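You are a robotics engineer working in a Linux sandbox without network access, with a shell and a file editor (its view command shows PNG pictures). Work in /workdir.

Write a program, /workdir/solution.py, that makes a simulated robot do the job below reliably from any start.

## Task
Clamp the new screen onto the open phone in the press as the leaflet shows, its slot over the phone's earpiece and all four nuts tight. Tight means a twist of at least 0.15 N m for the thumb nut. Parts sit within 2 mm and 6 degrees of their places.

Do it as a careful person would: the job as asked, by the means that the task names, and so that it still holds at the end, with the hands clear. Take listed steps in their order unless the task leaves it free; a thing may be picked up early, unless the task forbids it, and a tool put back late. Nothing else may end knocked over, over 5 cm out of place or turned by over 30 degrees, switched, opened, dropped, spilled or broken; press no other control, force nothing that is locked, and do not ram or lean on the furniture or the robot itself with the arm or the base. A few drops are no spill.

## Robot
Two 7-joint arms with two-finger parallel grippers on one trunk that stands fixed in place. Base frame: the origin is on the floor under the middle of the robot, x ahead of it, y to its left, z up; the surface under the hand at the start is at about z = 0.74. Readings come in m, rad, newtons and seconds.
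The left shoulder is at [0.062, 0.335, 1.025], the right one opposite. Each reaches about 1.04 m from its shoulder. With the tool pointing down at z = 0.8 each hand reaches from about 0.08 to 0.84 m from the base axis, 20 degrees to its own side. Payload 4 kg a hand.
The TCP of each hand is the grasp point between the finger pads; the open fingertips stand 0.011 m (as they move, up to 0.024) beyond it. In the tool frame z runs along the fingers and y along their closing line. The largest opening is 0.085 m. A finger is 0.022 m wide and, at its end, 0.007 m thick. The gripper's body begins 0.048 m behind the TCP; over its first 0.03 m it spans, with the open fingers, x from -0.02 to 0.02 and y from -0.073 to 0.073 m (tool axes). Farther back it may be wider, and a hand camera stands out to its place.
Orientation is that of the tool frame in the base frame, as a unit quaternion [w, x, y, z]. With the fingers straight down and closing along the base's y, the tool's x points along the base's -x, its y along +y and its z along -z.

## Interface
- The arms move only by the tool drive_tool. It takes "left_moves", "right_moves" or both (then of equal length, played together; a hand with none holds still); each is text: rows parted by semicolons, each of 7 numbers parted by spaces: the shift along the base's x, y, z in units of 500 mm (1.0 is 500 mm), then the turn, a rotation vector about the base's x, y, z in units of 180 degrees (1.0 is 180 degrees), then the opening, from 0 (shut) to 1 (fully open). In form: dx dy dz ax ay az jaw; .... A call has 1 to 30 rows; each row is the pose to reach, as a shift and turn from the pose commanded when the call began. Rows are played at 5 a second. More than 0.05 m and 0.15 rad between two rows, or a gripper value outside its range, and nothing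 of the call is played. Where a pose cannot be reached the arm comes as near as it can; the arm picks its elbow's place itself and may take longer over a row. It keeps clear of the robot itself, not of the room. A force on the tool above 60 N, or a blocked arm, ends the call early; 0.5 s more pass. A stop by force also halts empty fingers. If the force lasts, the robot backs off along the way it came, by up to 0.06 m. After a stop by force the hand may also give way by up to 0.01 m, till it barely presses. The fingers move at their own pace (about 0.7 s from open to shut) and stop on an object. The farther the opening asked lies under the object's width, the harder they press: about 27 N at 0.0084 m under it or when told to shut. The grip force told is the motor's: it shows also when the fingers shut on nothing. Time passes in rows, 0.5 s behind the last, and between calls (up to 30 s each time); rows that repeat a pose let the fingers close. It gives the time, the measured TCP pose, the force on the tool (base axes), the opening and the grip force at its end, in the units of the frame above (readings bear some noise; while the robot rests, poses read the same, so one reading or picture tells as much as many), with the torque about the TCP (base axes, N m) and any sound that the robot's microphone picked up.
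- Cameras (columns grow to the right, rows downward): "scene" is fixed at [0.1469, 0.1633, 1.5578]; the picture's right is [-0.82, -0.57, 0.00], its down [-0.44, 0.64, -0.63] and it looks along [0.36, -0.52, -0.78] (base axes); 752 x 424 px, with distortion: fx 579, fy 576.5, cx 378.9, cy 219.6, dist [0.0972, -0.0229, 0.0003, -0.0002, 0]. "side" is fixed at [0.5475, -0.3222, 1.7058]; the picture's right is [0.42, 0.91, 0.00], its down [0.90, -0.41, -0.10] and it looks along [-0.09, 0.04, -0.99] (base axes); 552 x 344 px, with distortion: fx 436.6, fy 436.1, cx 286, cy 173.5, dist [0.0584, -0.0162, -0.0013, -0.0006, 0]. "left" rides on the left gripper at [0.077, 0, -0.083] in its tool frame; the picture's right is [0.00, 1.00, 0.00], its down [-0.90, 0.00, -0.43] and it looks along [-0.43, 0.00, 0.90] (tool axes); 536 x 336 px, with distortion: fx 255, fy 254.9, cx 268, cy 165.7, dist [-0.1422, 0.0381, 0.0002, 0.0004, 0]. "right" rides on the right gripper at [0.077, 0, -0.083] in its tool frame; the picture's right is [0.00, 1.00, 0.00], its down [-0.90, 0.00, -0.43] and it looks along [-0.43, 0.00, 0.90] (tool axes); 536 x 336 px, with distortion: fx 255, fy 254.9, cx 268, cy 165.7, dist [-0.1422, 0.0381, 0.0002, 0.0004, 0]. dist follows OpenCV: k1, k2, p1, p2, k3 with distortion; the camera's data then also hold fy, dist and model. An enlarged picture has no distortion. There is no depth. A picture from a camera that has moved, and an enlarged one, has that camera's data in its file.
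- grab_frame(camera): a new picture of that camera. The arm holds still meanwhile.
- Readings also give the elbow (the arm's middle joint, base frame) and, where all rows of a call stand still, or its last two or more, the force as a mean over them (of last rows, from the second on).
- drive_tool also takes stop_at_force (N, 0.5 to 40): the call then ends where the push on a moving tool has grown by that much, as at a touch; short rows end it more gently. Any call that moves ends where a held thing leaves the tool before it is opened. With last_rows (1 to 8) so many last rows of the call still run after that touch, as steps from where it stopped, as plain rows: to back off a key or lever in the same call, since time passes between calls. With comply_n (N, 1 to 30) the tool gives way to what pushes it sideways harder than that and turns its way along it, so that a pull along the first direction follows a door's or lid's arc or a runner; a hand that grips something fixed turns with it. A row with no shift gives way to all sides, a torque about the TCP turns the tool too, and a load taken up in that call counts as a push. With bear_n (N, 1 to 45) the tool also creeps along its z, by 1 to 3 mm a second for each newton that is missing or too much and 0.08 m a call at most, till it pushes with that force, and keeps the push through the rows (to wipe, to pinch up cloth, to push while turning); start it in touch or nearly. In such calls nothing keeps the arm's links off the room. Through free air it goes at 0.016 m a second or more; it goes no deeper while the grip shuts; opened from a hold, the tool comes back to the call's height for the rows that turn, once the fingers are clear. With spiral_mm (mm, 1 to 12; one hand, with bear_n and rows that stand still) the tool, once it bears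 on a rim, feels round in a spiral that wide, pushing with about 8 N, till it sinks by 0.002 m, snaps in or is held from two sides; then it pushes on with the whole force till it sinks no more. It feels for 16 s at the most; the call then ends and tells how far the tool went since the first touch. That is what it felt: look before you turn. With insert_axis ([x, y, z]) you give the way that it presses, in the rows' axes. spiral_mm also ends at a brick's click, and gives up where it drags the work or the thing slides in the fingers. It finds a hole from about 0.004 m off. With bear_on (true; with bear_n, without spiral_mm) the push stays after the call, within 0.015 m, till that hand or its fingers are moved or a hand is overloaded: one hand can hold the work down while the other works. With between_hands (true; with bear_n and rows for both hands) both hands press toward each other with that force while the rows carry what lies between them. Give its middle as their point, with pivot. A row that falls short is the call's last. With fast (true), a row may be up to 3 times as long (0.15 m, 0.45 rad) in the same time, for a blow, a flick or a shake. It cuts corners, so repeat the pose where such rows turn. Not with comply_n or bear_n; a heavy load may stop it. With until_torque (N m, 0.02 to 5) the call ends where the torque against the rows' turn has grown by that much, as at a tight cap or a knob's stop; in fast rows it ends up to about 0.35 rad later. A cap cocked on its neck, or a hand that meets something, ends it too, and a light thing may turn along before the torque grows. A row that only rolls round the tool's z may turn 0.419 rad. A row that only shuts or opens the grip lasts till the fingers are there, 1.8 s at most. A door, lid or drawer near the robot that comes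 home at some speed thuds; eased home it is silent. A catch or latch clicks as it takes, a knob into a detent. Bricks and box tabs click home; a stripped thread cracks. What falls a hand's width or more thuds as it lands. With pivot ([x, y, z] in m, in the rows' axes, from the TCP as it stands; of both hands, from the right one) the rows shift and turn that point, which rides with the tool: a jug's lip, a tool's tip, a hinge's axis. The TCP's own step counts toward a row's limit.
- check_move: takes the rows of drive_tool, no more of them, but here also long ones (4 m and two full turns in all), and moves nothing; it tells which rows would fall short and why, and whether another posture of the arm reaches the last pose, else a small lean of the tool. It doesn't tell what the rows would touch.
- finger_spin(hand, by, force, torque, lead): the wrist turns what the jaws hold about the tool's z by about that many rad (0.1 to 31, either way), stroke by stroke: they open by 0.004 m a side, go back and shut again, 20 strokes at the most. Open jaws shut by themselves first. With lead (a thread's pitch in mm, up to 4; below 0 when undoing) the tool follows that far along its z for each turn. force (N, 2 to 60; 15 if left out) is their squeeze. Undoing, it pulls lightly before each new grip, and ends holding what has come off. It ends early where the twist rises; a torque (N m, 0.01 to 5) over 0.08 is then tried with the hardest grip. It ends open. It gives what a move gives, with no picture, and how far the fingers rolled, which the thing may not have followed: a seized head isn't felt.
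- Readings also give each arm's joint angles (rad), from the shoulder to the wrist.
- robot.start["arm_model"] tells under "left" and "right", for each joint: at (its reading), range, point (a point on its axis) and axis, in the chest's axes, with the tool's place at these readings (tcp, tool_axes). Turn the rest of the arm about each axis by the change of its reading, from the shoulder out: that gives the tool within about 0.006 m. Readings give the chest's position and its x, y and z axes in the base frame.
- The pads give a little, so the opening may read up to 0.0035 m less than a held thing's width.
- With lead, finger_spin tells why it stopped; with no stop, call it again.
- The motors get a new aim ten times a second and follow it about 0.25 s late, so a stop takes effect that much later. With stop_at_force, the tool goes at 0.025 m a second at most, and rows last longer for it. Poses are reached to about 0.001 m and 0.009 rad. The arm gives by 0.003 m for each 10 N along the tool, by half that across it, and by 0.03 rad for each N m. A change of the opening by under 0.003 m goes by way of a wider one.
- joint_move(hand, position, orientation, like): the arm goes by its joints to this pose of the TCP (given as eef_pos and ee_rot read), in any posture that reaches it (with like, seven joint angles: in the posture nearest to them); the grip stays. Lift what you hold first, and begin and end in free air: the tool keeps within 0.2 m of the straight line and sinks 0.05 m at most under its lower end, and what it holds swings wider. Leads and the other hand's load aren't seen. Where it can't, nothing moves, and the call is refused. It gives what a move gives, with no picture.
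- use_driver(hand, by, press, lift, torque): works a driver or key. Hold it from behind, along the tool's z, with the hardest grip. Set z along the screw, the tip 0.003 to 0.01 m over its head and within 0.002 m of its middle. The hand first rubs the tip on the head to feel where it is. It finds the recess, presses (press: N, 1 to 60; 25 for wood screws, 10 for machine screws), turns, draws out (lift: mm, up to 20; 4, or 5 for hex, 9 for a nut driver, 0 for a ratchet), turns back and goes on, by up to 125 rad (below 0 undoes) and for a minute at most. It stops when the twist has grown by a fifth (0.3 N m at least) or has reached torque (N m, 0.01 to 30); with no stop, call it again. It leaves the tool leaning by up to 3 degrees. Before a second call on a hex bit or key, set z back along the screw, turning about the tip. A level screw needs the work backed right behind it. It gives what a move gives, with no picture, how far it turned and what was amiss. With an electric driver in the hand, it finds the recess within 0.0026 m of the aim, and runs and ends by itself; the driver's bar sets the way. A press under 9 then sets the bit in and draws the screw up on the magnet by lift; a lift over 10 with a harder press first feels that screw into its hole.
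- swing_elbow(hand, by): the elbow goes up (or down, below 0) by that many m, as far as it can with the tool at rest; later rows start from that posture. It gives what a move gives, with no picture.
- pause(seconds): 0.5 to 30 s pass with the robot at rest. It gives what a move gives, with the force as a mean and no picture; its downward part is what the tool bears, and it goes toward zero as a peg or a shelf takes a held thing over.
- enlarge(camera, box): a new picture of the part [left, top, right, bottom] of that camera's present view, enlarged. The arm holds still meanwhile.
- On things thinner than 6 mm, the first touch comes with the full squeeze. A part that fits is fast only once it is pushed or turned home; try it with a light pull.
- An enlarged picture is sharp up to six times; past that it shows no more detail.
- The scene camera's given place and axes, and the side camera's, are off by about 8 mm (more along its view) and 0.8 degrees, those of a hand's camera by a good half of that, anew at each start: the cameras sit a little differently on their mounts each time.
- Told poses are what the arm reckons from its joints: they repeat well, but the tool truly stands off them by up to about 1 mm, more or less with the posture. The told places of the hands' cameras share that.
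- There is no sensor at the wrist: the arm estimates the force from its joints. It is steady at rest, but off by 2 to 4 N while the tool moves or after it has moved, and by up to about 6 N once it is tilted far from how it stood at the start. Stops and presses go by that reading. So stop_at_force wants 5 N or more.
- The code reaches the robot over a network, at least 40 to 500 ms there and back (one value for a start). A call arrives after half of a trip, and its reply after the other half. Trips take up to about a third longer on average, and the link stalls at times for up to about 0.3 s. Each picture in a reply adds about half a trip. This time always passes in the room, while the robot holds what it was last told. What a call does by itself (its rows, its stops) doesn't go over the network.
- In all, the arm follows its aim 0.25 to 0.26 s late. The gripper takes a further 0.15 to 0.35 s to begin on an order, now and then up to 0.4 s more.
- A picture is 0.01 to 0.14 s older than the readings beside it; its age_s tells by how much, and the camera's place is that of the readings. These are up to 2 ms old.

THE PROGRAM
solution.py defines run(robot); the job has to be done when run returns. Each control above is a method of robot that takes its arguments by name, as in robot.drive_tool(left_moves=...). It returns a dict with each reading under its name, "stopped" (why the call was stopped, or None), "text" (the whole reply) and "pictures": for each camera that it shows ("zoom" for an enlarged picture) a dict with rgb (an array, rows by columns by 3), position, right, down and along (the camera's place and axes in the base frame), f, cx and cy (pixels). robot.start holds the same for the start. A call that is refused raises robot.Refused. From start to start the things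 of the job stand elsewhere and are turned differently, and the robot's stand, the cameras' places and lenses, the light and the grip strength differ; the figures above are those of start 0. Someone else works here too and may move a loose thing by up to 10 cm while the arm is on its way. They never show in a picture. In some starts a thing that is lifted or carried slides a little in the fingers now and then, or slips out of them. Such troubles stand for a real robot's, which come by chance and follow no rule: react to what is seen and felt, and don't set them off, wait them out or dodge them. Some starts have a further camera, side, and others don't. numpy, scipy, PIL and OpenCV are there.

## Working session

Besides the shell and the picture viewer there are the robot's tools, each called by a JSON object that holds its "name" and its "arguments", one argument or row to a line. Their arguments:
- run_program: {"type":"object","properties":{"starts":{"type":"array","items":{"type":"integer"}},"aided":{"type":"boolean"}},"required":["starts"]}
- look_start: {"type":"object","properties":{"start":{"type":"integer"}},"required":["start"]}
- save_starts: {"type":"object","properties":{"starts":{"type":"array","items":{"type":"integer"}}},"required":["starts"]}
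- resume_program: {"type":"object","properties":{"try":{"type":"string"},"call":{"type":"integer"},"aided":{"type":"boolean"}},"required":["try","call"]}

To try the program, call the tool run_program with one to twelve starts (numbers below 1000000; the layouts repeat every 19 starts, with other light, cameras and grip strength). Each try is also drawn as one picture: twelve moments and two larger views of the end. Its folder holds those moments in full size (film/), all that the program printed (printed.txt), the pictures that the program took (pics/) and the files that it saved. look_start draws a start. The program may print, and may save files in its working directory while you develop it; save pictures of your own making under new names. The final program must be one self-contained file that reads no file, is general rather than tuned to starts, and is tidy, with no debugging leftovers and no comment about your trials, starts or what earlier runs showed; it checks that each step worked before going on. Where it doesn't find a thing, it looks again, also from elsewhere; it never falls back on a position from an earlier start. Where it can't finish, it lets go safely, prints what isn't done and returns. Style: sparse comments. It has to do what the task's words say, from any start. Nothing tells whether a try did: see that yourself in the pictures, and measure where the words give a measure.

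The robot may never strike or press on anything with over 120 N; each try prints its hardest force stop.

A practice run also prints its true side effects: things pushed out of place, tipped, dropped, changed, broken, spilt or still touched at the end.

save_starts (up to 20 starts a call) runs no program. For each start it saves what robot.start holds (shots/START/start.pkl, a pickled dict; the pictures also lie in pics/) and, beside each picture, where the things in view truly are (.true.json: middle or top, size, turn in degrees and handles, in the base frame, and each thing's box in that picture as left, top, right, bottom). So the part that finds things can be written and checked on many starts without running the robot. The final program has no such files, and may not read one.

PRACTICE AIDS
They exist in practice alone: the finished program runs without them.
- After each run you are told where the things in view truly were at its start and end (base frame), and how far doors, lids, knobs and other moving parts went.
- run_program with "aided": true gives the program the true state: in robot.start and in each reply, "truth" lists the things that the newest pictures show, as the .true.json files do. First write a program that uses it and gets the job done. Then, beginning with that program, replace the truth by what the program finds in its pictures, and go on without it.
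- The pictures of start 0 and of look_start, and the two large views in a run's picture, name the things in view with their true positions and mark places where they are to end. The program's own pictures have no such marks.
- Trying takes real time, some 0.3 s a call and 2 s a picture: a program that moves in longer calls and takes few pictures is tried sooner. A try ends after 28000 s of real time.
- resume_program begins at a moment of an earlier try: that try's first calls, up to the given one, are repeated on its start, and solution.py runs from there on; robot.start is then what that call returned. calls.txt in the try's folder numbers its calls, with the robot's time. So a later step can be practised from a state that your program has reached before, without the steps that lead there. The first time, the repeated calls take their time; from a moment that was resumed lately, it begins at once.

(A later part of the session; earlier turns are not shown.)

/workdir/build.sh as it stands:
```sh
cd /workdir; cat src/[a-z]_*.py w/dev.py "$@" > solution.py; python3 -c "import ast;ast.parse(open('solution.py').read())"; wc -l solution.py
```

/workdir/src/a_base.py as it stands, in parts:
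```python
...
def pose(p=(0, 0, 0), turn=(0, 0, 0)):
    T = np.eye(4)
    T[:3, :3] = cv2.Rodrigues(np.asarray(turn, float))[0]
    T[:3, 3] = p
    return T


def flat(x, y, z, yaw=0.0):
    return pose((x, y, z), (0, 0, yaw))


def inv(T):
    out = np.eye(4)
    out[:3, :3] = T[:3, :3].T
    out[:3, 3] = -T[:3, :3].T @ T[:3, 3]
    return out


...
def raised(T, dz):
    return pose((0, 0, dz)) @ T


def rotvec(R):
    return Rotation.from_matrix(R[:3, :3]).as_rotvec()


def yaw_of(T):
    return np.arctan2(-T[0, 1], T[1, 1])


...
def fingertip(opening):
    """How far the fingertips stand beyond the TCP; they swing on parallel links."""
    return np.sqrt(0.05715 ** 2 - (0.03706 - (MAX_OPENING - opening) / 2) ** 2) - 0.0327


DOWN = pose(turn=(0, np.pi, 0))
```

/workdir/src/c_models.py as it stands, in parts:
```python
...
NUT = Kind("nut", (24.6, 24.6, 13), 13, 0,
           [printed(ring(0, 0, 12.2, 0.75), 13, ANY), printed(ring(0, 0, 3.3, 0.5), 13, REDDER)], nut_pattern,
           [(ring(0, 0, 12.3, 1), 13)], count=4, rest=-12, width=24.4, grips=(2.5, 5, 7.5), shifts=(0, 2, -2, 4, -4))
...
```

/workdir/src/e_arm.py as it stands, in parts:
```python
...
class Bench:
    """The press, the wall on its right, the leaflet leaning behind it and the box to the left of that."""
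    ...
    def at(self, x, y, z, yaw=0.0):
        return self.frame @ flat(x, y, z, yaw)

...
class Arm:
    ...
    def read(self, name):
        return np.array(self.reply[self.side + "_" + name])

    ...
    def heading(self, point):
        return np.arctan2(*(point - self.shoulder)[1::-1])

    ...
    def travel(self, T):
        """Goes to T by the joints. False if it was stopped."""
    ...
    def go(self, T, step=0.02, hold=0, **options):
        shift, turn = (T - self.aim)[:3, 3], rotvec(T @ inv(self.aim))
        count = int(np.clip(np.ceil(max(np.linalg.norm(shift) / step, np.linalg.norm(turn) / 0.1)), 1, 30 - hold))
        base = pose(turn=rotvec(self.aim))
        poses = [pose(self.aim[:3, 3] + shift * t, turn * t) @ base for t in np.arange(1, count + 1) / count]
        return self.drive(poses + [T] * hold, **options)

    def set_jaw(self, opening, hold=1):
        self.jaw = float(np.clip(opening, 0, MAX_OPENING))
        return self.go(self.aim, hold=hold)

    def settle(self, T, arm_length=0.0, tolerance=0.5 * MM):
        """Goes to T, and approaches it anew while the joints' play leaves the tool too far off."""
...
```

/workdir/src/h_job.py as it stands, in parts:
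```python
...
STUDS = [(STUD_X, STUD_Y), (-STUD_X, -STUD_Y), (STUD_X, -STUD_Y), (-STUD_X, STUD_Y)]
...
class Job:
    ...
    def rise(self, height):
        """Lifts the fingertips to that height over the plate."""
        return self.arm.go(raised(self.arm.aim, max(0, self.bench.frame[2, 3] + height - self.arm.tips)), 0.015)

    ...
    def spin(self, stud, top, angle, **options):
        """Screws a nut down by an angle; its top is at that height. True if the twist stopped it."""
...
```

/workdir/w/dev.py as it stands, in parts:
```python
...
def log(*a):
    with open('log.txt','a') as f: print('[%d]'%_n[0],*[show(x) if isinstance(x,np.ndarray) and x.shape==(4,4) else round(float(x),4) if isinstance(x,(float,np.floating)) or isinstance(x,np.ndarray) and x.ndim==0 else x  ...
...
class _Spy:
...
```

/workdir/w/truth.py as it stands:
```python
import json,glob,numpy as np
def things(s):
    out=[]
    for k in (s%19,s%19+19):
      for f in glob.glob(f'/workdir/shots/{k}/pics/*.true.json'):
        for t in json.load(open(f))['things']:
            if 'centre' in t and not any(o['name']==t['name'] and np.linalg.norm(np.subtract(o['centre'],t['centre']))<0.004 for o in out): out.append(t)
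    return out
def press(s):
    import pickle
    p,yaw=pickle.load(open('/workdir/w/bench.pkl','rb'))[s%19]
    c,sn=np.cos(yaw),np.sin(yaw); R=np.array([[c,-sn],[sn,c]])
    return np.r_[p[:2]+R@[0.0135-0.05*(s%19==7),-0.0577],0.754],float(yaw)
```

```bash
cd /workdir; grep finger_spin runs/016_start0/replies.txt | tail -3 | cut -c1-700; grep -E '^\[' runs/016_start4/log.txt | grep -E 'spin|nut top|bar top|down|seated|install|low look' | cut -c1-130
```

```text
420 finger_spin {'hand': 'right', 'by': 2.5, 'lead': 1.0, 'torque': 0.22} | the twist at the wrist rose to the torque asked for | t: 1473.0 / left_eef_pos: [0.2698, 0.3417, 1.0798] / left_ee_rot: [0.001, -0.302, 0.953, 0.003] / left_contact_force: [0.6, 1.0, -0.3] / left_mean force: [0.13, 0.74, -0.02] / left_wrist_torque: [-0.11, 0.11, -0.07] / left_opening: 0.0852 / left_grasp_force: 0.1 / left_joint angles: [0.347, -0.265, 0.284, 1.962, 0.08, 1.436, 2.443] / left_elbow: [-0.0399, 0.3722, 1.431] / right_eef_pos: [0.5358, -0.297, 0.806] / right_ee_rot: [-0.002, 0.971, 0.238, 0.0] / right_contact_force: [1.1, -1.8, 1.0] / right_mean force: [1.61, -1.71, 0.85] / right_wrist_torque: [0.51, 0.0
425 finger_spin {'hand': 'right', 'by': 2.5, 'lead': 1.0, 'torque': 0.22} | the twist at the wrist rose to the torque asked for | t: 1493.5 / left_eef_pos: [0.2698, 0.3417, 1.0798] / left_ee_rot: [0.001, -0.302, 0.953, 0.003] / left_contact_force: [0.3, 2.9, 0.1] / left_mean force: [0.67, 2.35, -0.24] / left_wrist_torque: [-0.42, 0.18, -0.12] / left_opening: 0.0852 / left_grasp_force: 0.2 / left_joint angles: [0.347, -0.265, 0.284, 1.962, 0.08, 1.436, 2.443] / left_elbow: [-0.0399, 0.3722, 1.431] / right_eef_pos: [0.6032, -0.2977, 0.8063] / right_ee_rot: [-0.002, 0.925, 0.381, 0.001] / right_contact_force: [0.5, -1.8, -0.4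] / right_mean force: [0.48, -1.84, 0.01] / right_wrist_torque: [0.26,
431 finger_spin {'hand': 'right', 'by': 2.5, 'lead': 1.0, 'torque': 0.22} | the twist at the wrist rose to the torque asked for | t: 1516.5 / left_eef_pos: [0.2698, 0.3417, 1.0798] / left_ee_rot: [0.001, -0.302, 0.953, 0.003] / left_contact_force: [0.6, 0.1, -1.4] / left_mean force: [0.42, 0.16, -1.21] / left_wrist_torque: [-0.02, 0.14, -0.07] / left_opening: 0.0852 / left_grasp_force: 0.0 / left_joint angles: [0.347, -0.265, 0.284, 1.962, 0.08, 1.436, 2.443] / left_elbow: [-0.0399, 0.3722, 1.431] / right_eef_pos: [0.536, -0.2127, 0.8063] / right_ee_rot: [0.002, 0.821, 0.572, -0.002] / right_contact_force: [-0.1, -1.5, 0.9] / right_mean force: [0.06, -1.55, 0.4] / right_wrist_torque: [0.33, 
[22] install pad 61.0
[28]  low look 1.0 (-126.2 -155.3 -1.3 | -0.0 0.0 -1.6)
[39]  down True 0.0009 0.0002 (-0.2 0.5 0.9 | -0.0 0.1 0.2) [0.7 0.1 1.4]
[43]  seated 0.9524 (-0.2 -0.3 -1.5 | -0.2 0.4 -0.0)
[43] install phone 97.0
[49]  low look 0.9469 (-78.6 192.1 -12.2 | 0.1 0.1 134.4)
[64]  down False 0.0005 0.006 (0.2 -0.2 0.5 | 0.1 -0.1 -0.2) [-3.2 -0.3  4.8]
[68]  seated 0.9474 (-0.1 -0.1 0.0 | 0.1 -0.7 -0.1)
[68] install screen 143.6
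[74]  low look 1.0 (25.2 -164.8 -1.2 | 0.1 0.2 -5.7)
[86]  down True 0.0033 0.0121 (0.9 -0.5 3.3 | 0.7 -0.1 0.2) [-0.1 -1.3  1. ]
[90]  seated 1.0 (-0.3 0.2 -0.7 | 0.0 0.2 0.4)
[90] install bar 174.6
[96]  low look 0.8529 (19.8 203.5 -12.7 | 2.8 0.5 79.4)
[115]  down True 0.0017 0.0131 (-1.0 0.5 1.7 | -0.0 0.3 -0.0) [-1.8 -0.2  0.8]
[119]  seated 0.5556 (-0.2 -0.5 -0.8 | -0.0 0.1 -0.0)
[123] bar top 0.025
[124] install bar 235.4
[130]  low look 0.8788 (87.1 124.6 -12.4 | -0.8 -0.1 83.7)
[142]  down False -0.0013 0.0149 (-0.1 -0.8 -1.4 | -0.1 0.4 -0.2) [-1.8  0.4  3.3]
[146]  seated 0.5556 (0.1 -0.6 -0.8 | -0.3 0.2 0.0)
[150] bar top 0.025
[151] install nut 285.9
[157]  low look 1.0 (-170.7 -52.9 -10.4 | 0.1 -0.0 0.0)
[169]  down False 0.0007 0.0349 (-0.4 -0.0 0.7 | 0.0 0.1 0.1) [-1.4 -2.8  4.2]
[173]  seated 0.9444 (0.5 -0.0 0.6 | -0.1 -0.3 0.0)
[177]  nut top 0.0441 0.006 326.8
[182]  spin 15 {} None t: 398.3
[186]  nut top 0.0417 0.0037 407.9
[192]  spin 15 {} None t: 480.8
[196]  nut top 0.0393 0.0012 490.6
[201]  spin 5.7741 {} None t: 521.7
[205]  nut top 0.0385 0.0005 531.6
[206] install nut 532.6
[212]  low look 1.0 (-141.2 -3.8 -10.7 | 0.1 0.1 0.0)
[223]  down False 0.0006 0.0348 (-0.6 -0.3 0.6 | -0.7 0.1 -0.2) [-1.6 -0.4  5. ]
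[227]  seated 0.9412 (0.8 0.4 0.6 | 0.4 0.0 -0.0)
[231]  nut top 0.044 0.006 570.6
[236]  spin 15 {} None t: 642.0
[240]  nut top 0.0416 0.0036 650.0
[245]  spin 15 {} None t: 721.4
[249]  nut top 0.0392 0.0012 731.0
[254]  spin 5.7798 {} None t: 762.2
[259]  nut top 0.0382 0.0002 772.5
[260] install nut 773.5
[266]  low look 1.0 (-121.3 94.1 -10.7 | 0.1 0.1 0.0)
[277]  down False 0.0009 0.0348 (-0.3 -0.7 0.9 | -0.5 0.4 0.2) [-2.2  0.8  5.7]
[281]  seated 0.9028 (0.4 0.4 0.5 | 0.4 -0.2 0.0)
[285]  nut top 0.0441 0.006 810.2
[290]  spin 15 {} None t: 882.2
[294]  nut top 0.0415 0.0034 892.1
[299]  spin 15 {} None t: 962.9
[303]  nut top 0.0394 0.0014 972.9
[310]  spin 6.8547 {} None t: 1007.9
[315]  nut top 0.0383 0.0002 1021.5
[316] install nut 1022.6
[322]  low look 1.0 (-78.4 72.7 -10.0 | 0.0 0.0 0.0)
[333]  down False 0.0012 0.0357 (0.0 0.0 1.2 | -0.2 -0.2 0.2) [-4.4 -0.7  5.7]
[337]  seated 0.8611 (0.7 -0.5 0.8 | -0.1 0.1 -0.0)
[341]  nut top 0.0439 0.0059 1062.6
[346]  spin 15 {} None t: 1134.1
[350]  nut top 0.0416 0.0036 1143.6
[355]  spin 15 {} None t: 1215.0
[359]  nut top 0.0393 0.0014 1224.0
[364]  spin 6.6127 {} None t: 1256.4
[369]  nut top 0.0381 0.0001 1268.8
[375]  spin 2.5 {'torque': 0.22} the twist at the wrist rose to the torque asked for t: 1295.6
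[380]  spin 2.5 {'torque': 0.22} the twist at the wrist rose to the torque asked for t: 1322.0
[386]  spin 2.5 {'torque': 0.22} the twist at the wrist rose to the torque asked for t: 1346.7
[391]  spin 2.5 {'torque': 0.22} the twist at the wrist rose to the torque asked for t: 1373.0
```

View /workdir/runs/016_start4/film.png

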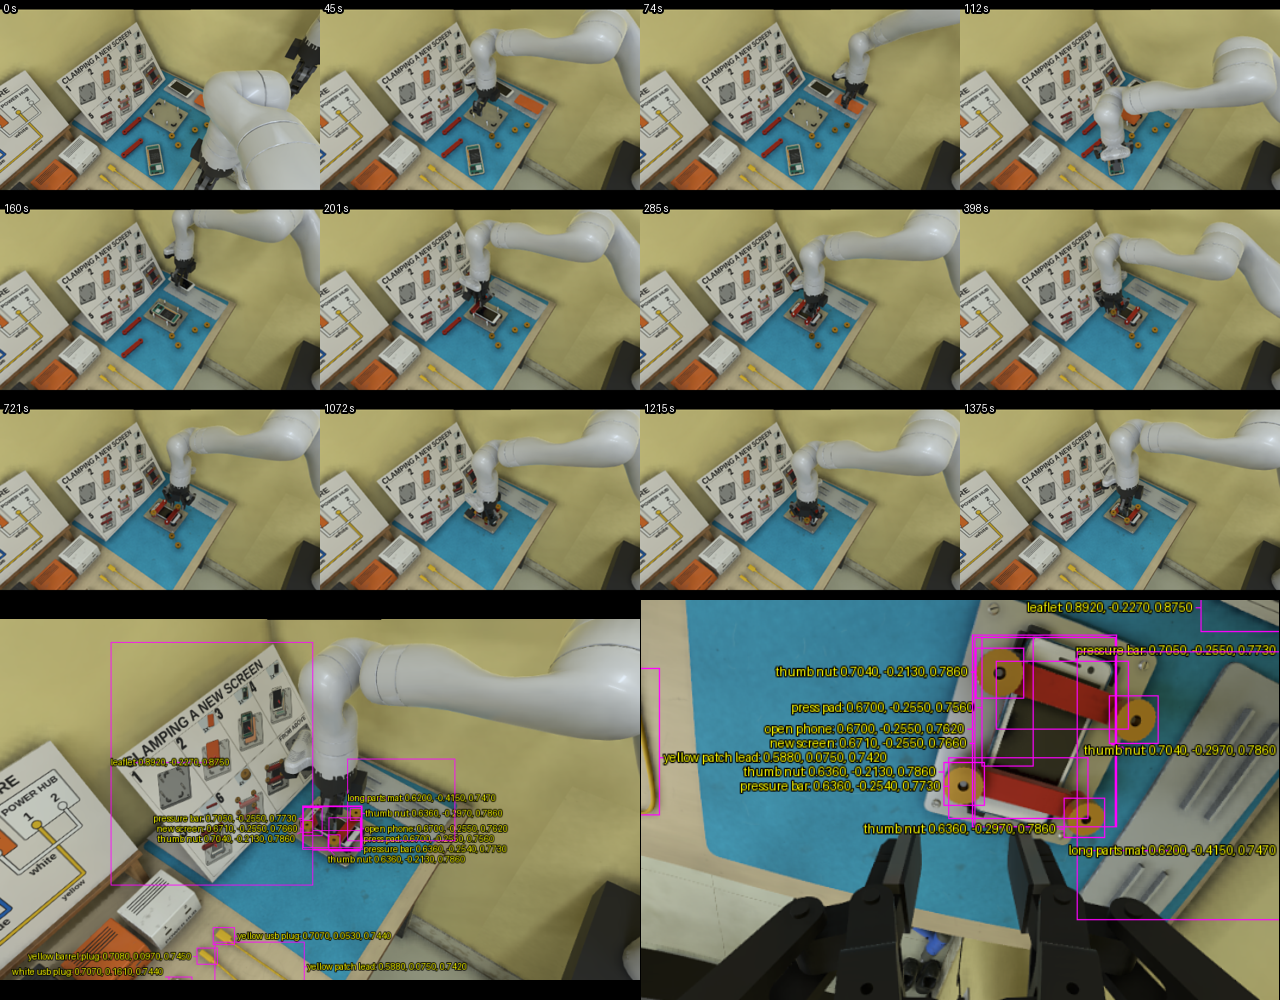

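```bash
cd /workdir; python3 -c "
import sys; sys.path.insert(0,'w')
from truth import *
for s in (4,9,0,8,2): print([ (t['centre'],t['yaw']) for t in things(s) if t['name']=='leaflet'])"
cat > w/resume.py <<'E'

def resume_job(robot, run, side='right'):
    import re
    s=int(run.split('start')[1]); st=_pickle.load(open('/workdir/shots/%d/start.pkl'%(s if s<38 else s%19),'rb'))
    now=dict(robot.start); robot=_Spy(robot); robot.start={**st,**{k:v for k,v in now.items() if k!='pictures'}}
    arm=Arm(robot,side); first=_Spy(robot.r); first.start=st; arm.camera=Arm(first,side).camera
    line=[l for l in open('/workdir/runs/%s/log.txt'%run) if ' mount ' in l][0]; Ts=[]
    for m in re.finditer(r'\(([-\d. ]+)\|([-\d. ]+)\)',line):
        T=np.eye(4); T[:3,3]=np.array(m[1].split(),float)/1000; T[:3,:3]=Rotation.from_euler('xyz',np.array(m[2].split(),float),degrees=True).as_matrix(); Ts.append(T)
    arm.bench=Bench(flat(*Ts[0][:3,3],yaw_of(Ts[0]))); arm.mount=Ts[1]
    return Job(arm,arm.bench)
E
cat > w/x1.py <<'E'
def run(robot):
    job=resume_job(robot,'016_start4'); arm=job.arm
    def yaws():
        r=arm.robot.grab_frame(camera='right'); T=r.get('truth'); T=T['things'] if isinstance(T,dict) else T
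        return sorted((round(t['centre'][0],2),round(t['centre'][1],2),t['yaw']) for t in T if t['name']=='thumb nut')
    def state(tag):
        job.rise(0.06); arm.travel(job.bench.at(-0.02,0,0.12,np.pi)@DOWN); log(tag,yaws())
    state('start')
    for tq in (0.15,0.22,0.22,0.3):
        for stud in STUDS:
            job.spin(stud,0.0378,2.5,torque=tq); log('   ',{k:v for k,v in arm.reply.items() if not k.startswith(('left','right','pict','text','chest','truth'))})
        state(tq)
    log(arm.reply['text'])
    stud=STUDS[1]; T=job.bench.at(*stud,0); T=flat(*T[:3,3],arm.heading(T[:3,3])+np.pi+0.5)@DOWN
    arm.jaw=0.033; arm.travel(raised(T,fingertip(NUT.width)+0.045)); arm.settle(raised(T,fingertip(NUT.width)+0.040)); arm.go(raised(arm.aim,-0.012),0.003); arm.set_jaw(0,3)
    P=arm.aim
    for a in np.arange(0,0.8,0.05):
        arm.go(P@pose(turn=(0,0,a)),hold=3); log('roll',a,rotvec(inv(P)@arm.tool)[2],arm.read('wrist_torque'),arm.read('grasp_force'),arm.reply.get('sound'),arm.reply['stopped'])
    arm.set_jaw(0.033,2); state('rolled')
E
sh build.sh w/resume.py w/x1.py
```

```text
[]
[]
[([0.789, -0.235, 0.875], -90.0)]
[]
[]
1194 solution.py
```

{"name": "resume_program", "arguments": {
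  "try": "016_start4",
  "call": 391,
  "aided": true
}}

```text
start 4: the program ran to its end; ended at 1742 s after 121 calls; force stops 0; side effects: none; picture: runs/017_start4/film.png
truly, at the start (base frame, m): press pad middle [0.544, -0.41, 0.755], turned -92.0 degrees; open phone middle [0.591, -0.063, 0.746], turned 44.0 degrees; new screen middle [0.696, -0.42, 0.754], turned -96.0 degrees; pressure bar middle [0.69, -0.051, 0.748], turned 79.0 degrees; pressure bar middle [0.757, -0.13, 0.748], turned -96.0 degrees; thumb nut middle [0.548, -0.161, 0.749], turned -164.0 degrees; thumb nut middle [0.591, -0.182, 0.749], turned 96.0 degrees; thumb nut middle [0.528, -0.259, 0.749], turned -44.0 degrees; thumb nut middle [0.499, -0.308, 0.749], turned -69.0 degrees; yellow patch lead middle [0.588, 0.075, 0.742]; white patch lead middle [0.589, 0.183, 0.742]; yellow usb plug middle [0.707, 0.053, 0.744], turned -90.0 degrees; yellow barrel plug middle [0.708, 0.097, 0.745], turned -90.0 degrees
truly, at the end (base frame, m): press pad middle [0.67, -0.255, 0.756], turned -90.0 degrees; open phone middle [0.67, -0.255, 0.762], turned -90.0 degrees; new screen middle [0.671, -0.255, 0.766], turned -90.0 degrees; pressure bar middle [0.705, -0.255, 0.773], turned 90.0 degrees; pressure bar middle [0.636, -0.254, 0.773], turned -90.0 degrees; thumb nut middle [0.704, -0.297, 0.786], turned 163.0 degrees; thumb nut middle [0.636, -0.213, 0.786], turned 121.0 degrees; thumb nut middle [0.636, -0.297, 0.786], turned -81.0 degrees; thumb nut middle [0.704, -0.213, 0.786], turned -106.0 degrees; long parts mat middle [0.62, -0.415, 0.747], turned -94.0 degrees; leaflet middle [0.892, -0.227, 0.875], turned -91.0 degrees; yellow usb plug middle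 [0.707, 0.053, 0.744], turned -90.0 degrees; yellow patch lead middle [0.588, 0.075, 0.742]; yellow barrel plug middle [0.708, 0.097, 0.745], turned -90.0 degrees; white usb plug middle [0.707, 0.161, 0.744], turned -90.0 degrees
```

```bash
cd /workdir; cut -c1-220 runs/017_start4/log.txt | grep -vE '^(left|right|chest)'
```

```text
[3] start [(0.64, -0.3, -78.0), (0.64, -0.21, 124.0), (0.7, -0.3, 165.0), (0.7, -0.21, -105.0)]
[8]  spin 2.5 {'torque': 0.15} the twist at the wrist rose to the torque asked for 0.0292
[8]     {'stopped': 'the twist at the wrist rose to the torque asked for', 't': 1396.4, 'fingers rolled': 0.0, 'strokes': 2}
[13]  spin 2.5 {'torque': 0.15} the twist at the wrist rose to the torque asked for 0.0289
[13]     {'stopped': 'the twist at the wrist rose to the torque asked for', 't': 1414.6, 'fingers rolled': 0.017, 'strokes': 2}
[18]  spin 2.5 {'torque': 0.15} the twist at the wrist rose to the torque asked for 0.0289
[18]     {'stopped': 'the twist at the wrist rose to the torque asked for', 't': 1432.6, 'fingers rolled': 0.035, 'strokes': 2}
[23]  spin 2.5 {'torque': 0.15} the twist at the wrist rose to the torque asked for 0.0291
[23]     {'stopped': 'the twist at the wrist rose to the torque asked for', 't': 1450.3, 'fingers rolled': 0.0, 'strokes': 2}
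[26] 0.15 [(0.64, -0.3, -78.0), (0.64, -0.21, 124.0), (0.7, -0.3, 165.0), (0.7, -0.21, -105.0)]
[31]  spin 2.5 {'torque': 0.22} the twist at the wrist rose to the torque asked for 0.0287
[31]     {'stopped': 'the twist at the wrist rose to the torque asked for', 't': 1476.8, 'fingers rolled': 0.0, 'strokes': 2}
[36]  spin 2.5 {'torque': 0.22} the twist at the wrist rose to the torque asked for 0.0286
[36]     {'stopped': 'the twist at the wrist rose to the torque asked for', 't': 1495.3, 'fingers rolled': 0.017, 'strokes': 2}
[41]  spin 2.5 {'torque': 0.22} the twist at the wrist rose to the torque asked for 0.0289
[41]     {'stopped': 'the twist at the wrist rose to the torque asked for', 't': 1513.4, 'fingers rolled': 0.035, 'strokes': 2}
[46]  spin 2.5 {'torque': 0.22} the twist at the wrist rose to the torque asked for 0.0292
[46]     {'stopped': 'the twist at the wrist rose to the torque asked for', 't': 1533.0, 'fingers rolled': 0.384, 'strokes': 2}
[49] 0.22 [(0.64, -0.3, -78.0), (0.64, -0.21, 122.0), (0.7, -0.3, 163.0), (0.7, -0.21, -105.0)]
[54]  spin 2.5 {'torque': 0.22} the twist at the wrist rose to the torque asked for 0.0288
[54]     {'stopped': 'the twist at the wrist rose to the torque asked for', 't': 1559.3, 'fingers rolled': 0.035, 'strokes': 2}
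[59]  spin 2.5 {'torque': 0.22} the twist at the wrist rose to the torque asked for 0.0282
[59]     {'stopped': 'the twist at the wrist rose to the torque asked for', 't': 1577.5, 'fingers rolled': 0.035, 'strokes': 2}
[64]  spin 2.5 {'torque': 0.22} the twist at the wrist rose to the torque asked for 0.0289
[64]     {'stopped': 'the twist at the wrist rose to the torque asked for', 't': 1596.5, 'fingers rolled': 0.192, 'strokes': 2}
[69]  spin 2.5 {'torque': 0.22} the twist at the wrist rose to the torque asked for 0.0293
[69]     {'stopped': 'the twist at the wrist rose to the torque asked for', 't': 1616.2, 'fingers rolled': 0.384, 'strokes': 2}
[72] 0.22 [(0.64, -0.3, -79.0), (0.64, -0.21, 121.0), (0.7, -0.3, 163.0), (0.7, -0.21, -106.0)]
[78]  spin 2.5 {'torque': 0.3} the twist at the wrist rose to the torque asked for 0.0286
[78]     {'stopped': 'the twist at the wrist rose to the torque asked for', 't': 1643.0, 'fingers rolled': 0.035, 'strokes': 2}
[84]  spin 2.5 {'torque': 0.3} the twist at the wrist rose to the torque asked for 0.0292
[84]     {'stopped': 'the twist at the wrist rose to the torque asked for', 't': 1663.7, 'fingers rolled': 0.035, 'strokes': 2}
[89]  spin 2.5 {'torque': 0.3} the twist at the wrist rose to the torque asked for 0.0289
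[89]     {'stopped': 'the twist at the wrist rose to the torque asked for', 't': 1681.8, 'fingers rolled': 0.192, 'strokes': 2}
[94]  spin 2.5 {'torque': 0.3} the twist at the wrist rose to the torque asked for 0.0287
[94]     {'stopped': 'the twist at the wrist rose to the torque asked for', 't': 1701.3, 'fingers rolled': 0.384, 'strokes': 2}
[97] 0.3 [(0.64, -0.3, -79.0), (0.64, -0.21, 121.0), (0.7, -0.3, 163.0), (0.7, -0.21, -106.0)]
[97] t: 1705.7
[102] roll 0.0 0.0058 [ 0.32  0.04 -0.07] 27.5 None None
[103] roll 0.05 0.0432 [0.32 0.09 0.26] 27.2 None None
[104] roll 0.1 0.0907 [ 0.19 -0.03  0.2 ] 26.8 None None
[105] roll 0.15 0.1402 [0.21 0.   0.34] 26.5 None None
[106] roll 0.2 0.1951 [ 0.13 -0.1   0.35] 27.2 None None
[107] roll 0.25 0.2437 [ 0.35 -0.1   0.31] 27.0 None None
[108] roll 0.3 0.2921 [ 0.19 -0.03  0.2 ] 26.6 None None
[109] roll 0.35 0.3425 [-0.13 -0.13  0.15] 27.1 None None
[110] roll 0.4 0.3908 [ 0.12 -0.07  0.2 ] 26.6 None None
[111] roll 0.45 0.447 [0.28 0.05 0.12] 27.1 None None
[112] roll 0.5 0.499 [0.22 0.01 0.1 ] 26.8 None None
[113] roll 0.55 0.547 [ 0.05 -0.11  0.08] 27.0 None None
[114] roll 0.6 0.601 [ 0.11 -0.09  0.07] 26.3 None None
[115] roll 0.65 0.649 [ 0.18 -0.1   0.  ] 26.4 None None
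[116] roll 0.7 0.695 [ 0.14 -0.02  0.28] 27.2 None None
[117] roll 0.75 0.7453 [ 0.37 -0.19  0.21] 26.8 None None
[121] rolled [(0.64, -0.3, -81.0), (0.64, -0.21, 121.0), (0.7, -0.3, 163.0), (0.7, -0.21, -106.0)]
```

```bash
cd /workdir; python3 - <<'E'
import cv2,glob,numpy as np
for run in ('016_start4','016_start9'):
    fs=sorted(glob.glob(f'runs/{run}/film/*.png')); a=cv2.imread(fs[0],0).astype(np.float32)
    if run.endswith('4'): box=(slice(130,230),slice(130,230))
    else:
        cv2.imwrite('w/a.png',np.hstack([cv2.imread(fs[0]),cv2.imread(fs[-1])])); box=(slice(110,200),slice(90,200))
    print(run,[(f.split('_')[-1][:-4],tuple(np.round(cv2.phaseCorrelate(a[box],cv2.imread(f,0).astype(np.float32)[box])[0],1).tolist())) for f in fs])
E
```

```text
016_start4 [('0s', (0.0, 0.0)), ('45s', (0.1, -0.0)), ('74s', (0.1, -0.0)), ('112s', (0.1, -0.0)), ('160s', (0.1, 0.0)), ('201s', (0.1, 0.0)), ('285s', (0.1, -0.0)), ('398s', (0.1, -0.0)), ('721s', (0.1, 0.0)), ('1072s', (0.1, 0.0)), ('1215s', (0.1, 0.0)), ('1375s', (-0.0, -0.0))]
016_start9 [('0s', (0.0, 0.0)), ('22s', (-0.0, -0.0)), ('45s', (-0.0, -0.0)), ('59s', (-0.0, -0.1)), ('78s', (-0.0, -0.1)), ('97s', (-0.0, -0.1)), ('118s', (-0.0, -0.0)), ('141s', (-0.0, -0.1)), ('166s', (-0.0, -0.0)), ('186s', (-0.0, -0.1)), ('220s', (-0.1, -0.1)), ('250s', (-0.0, 0.0))]
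```

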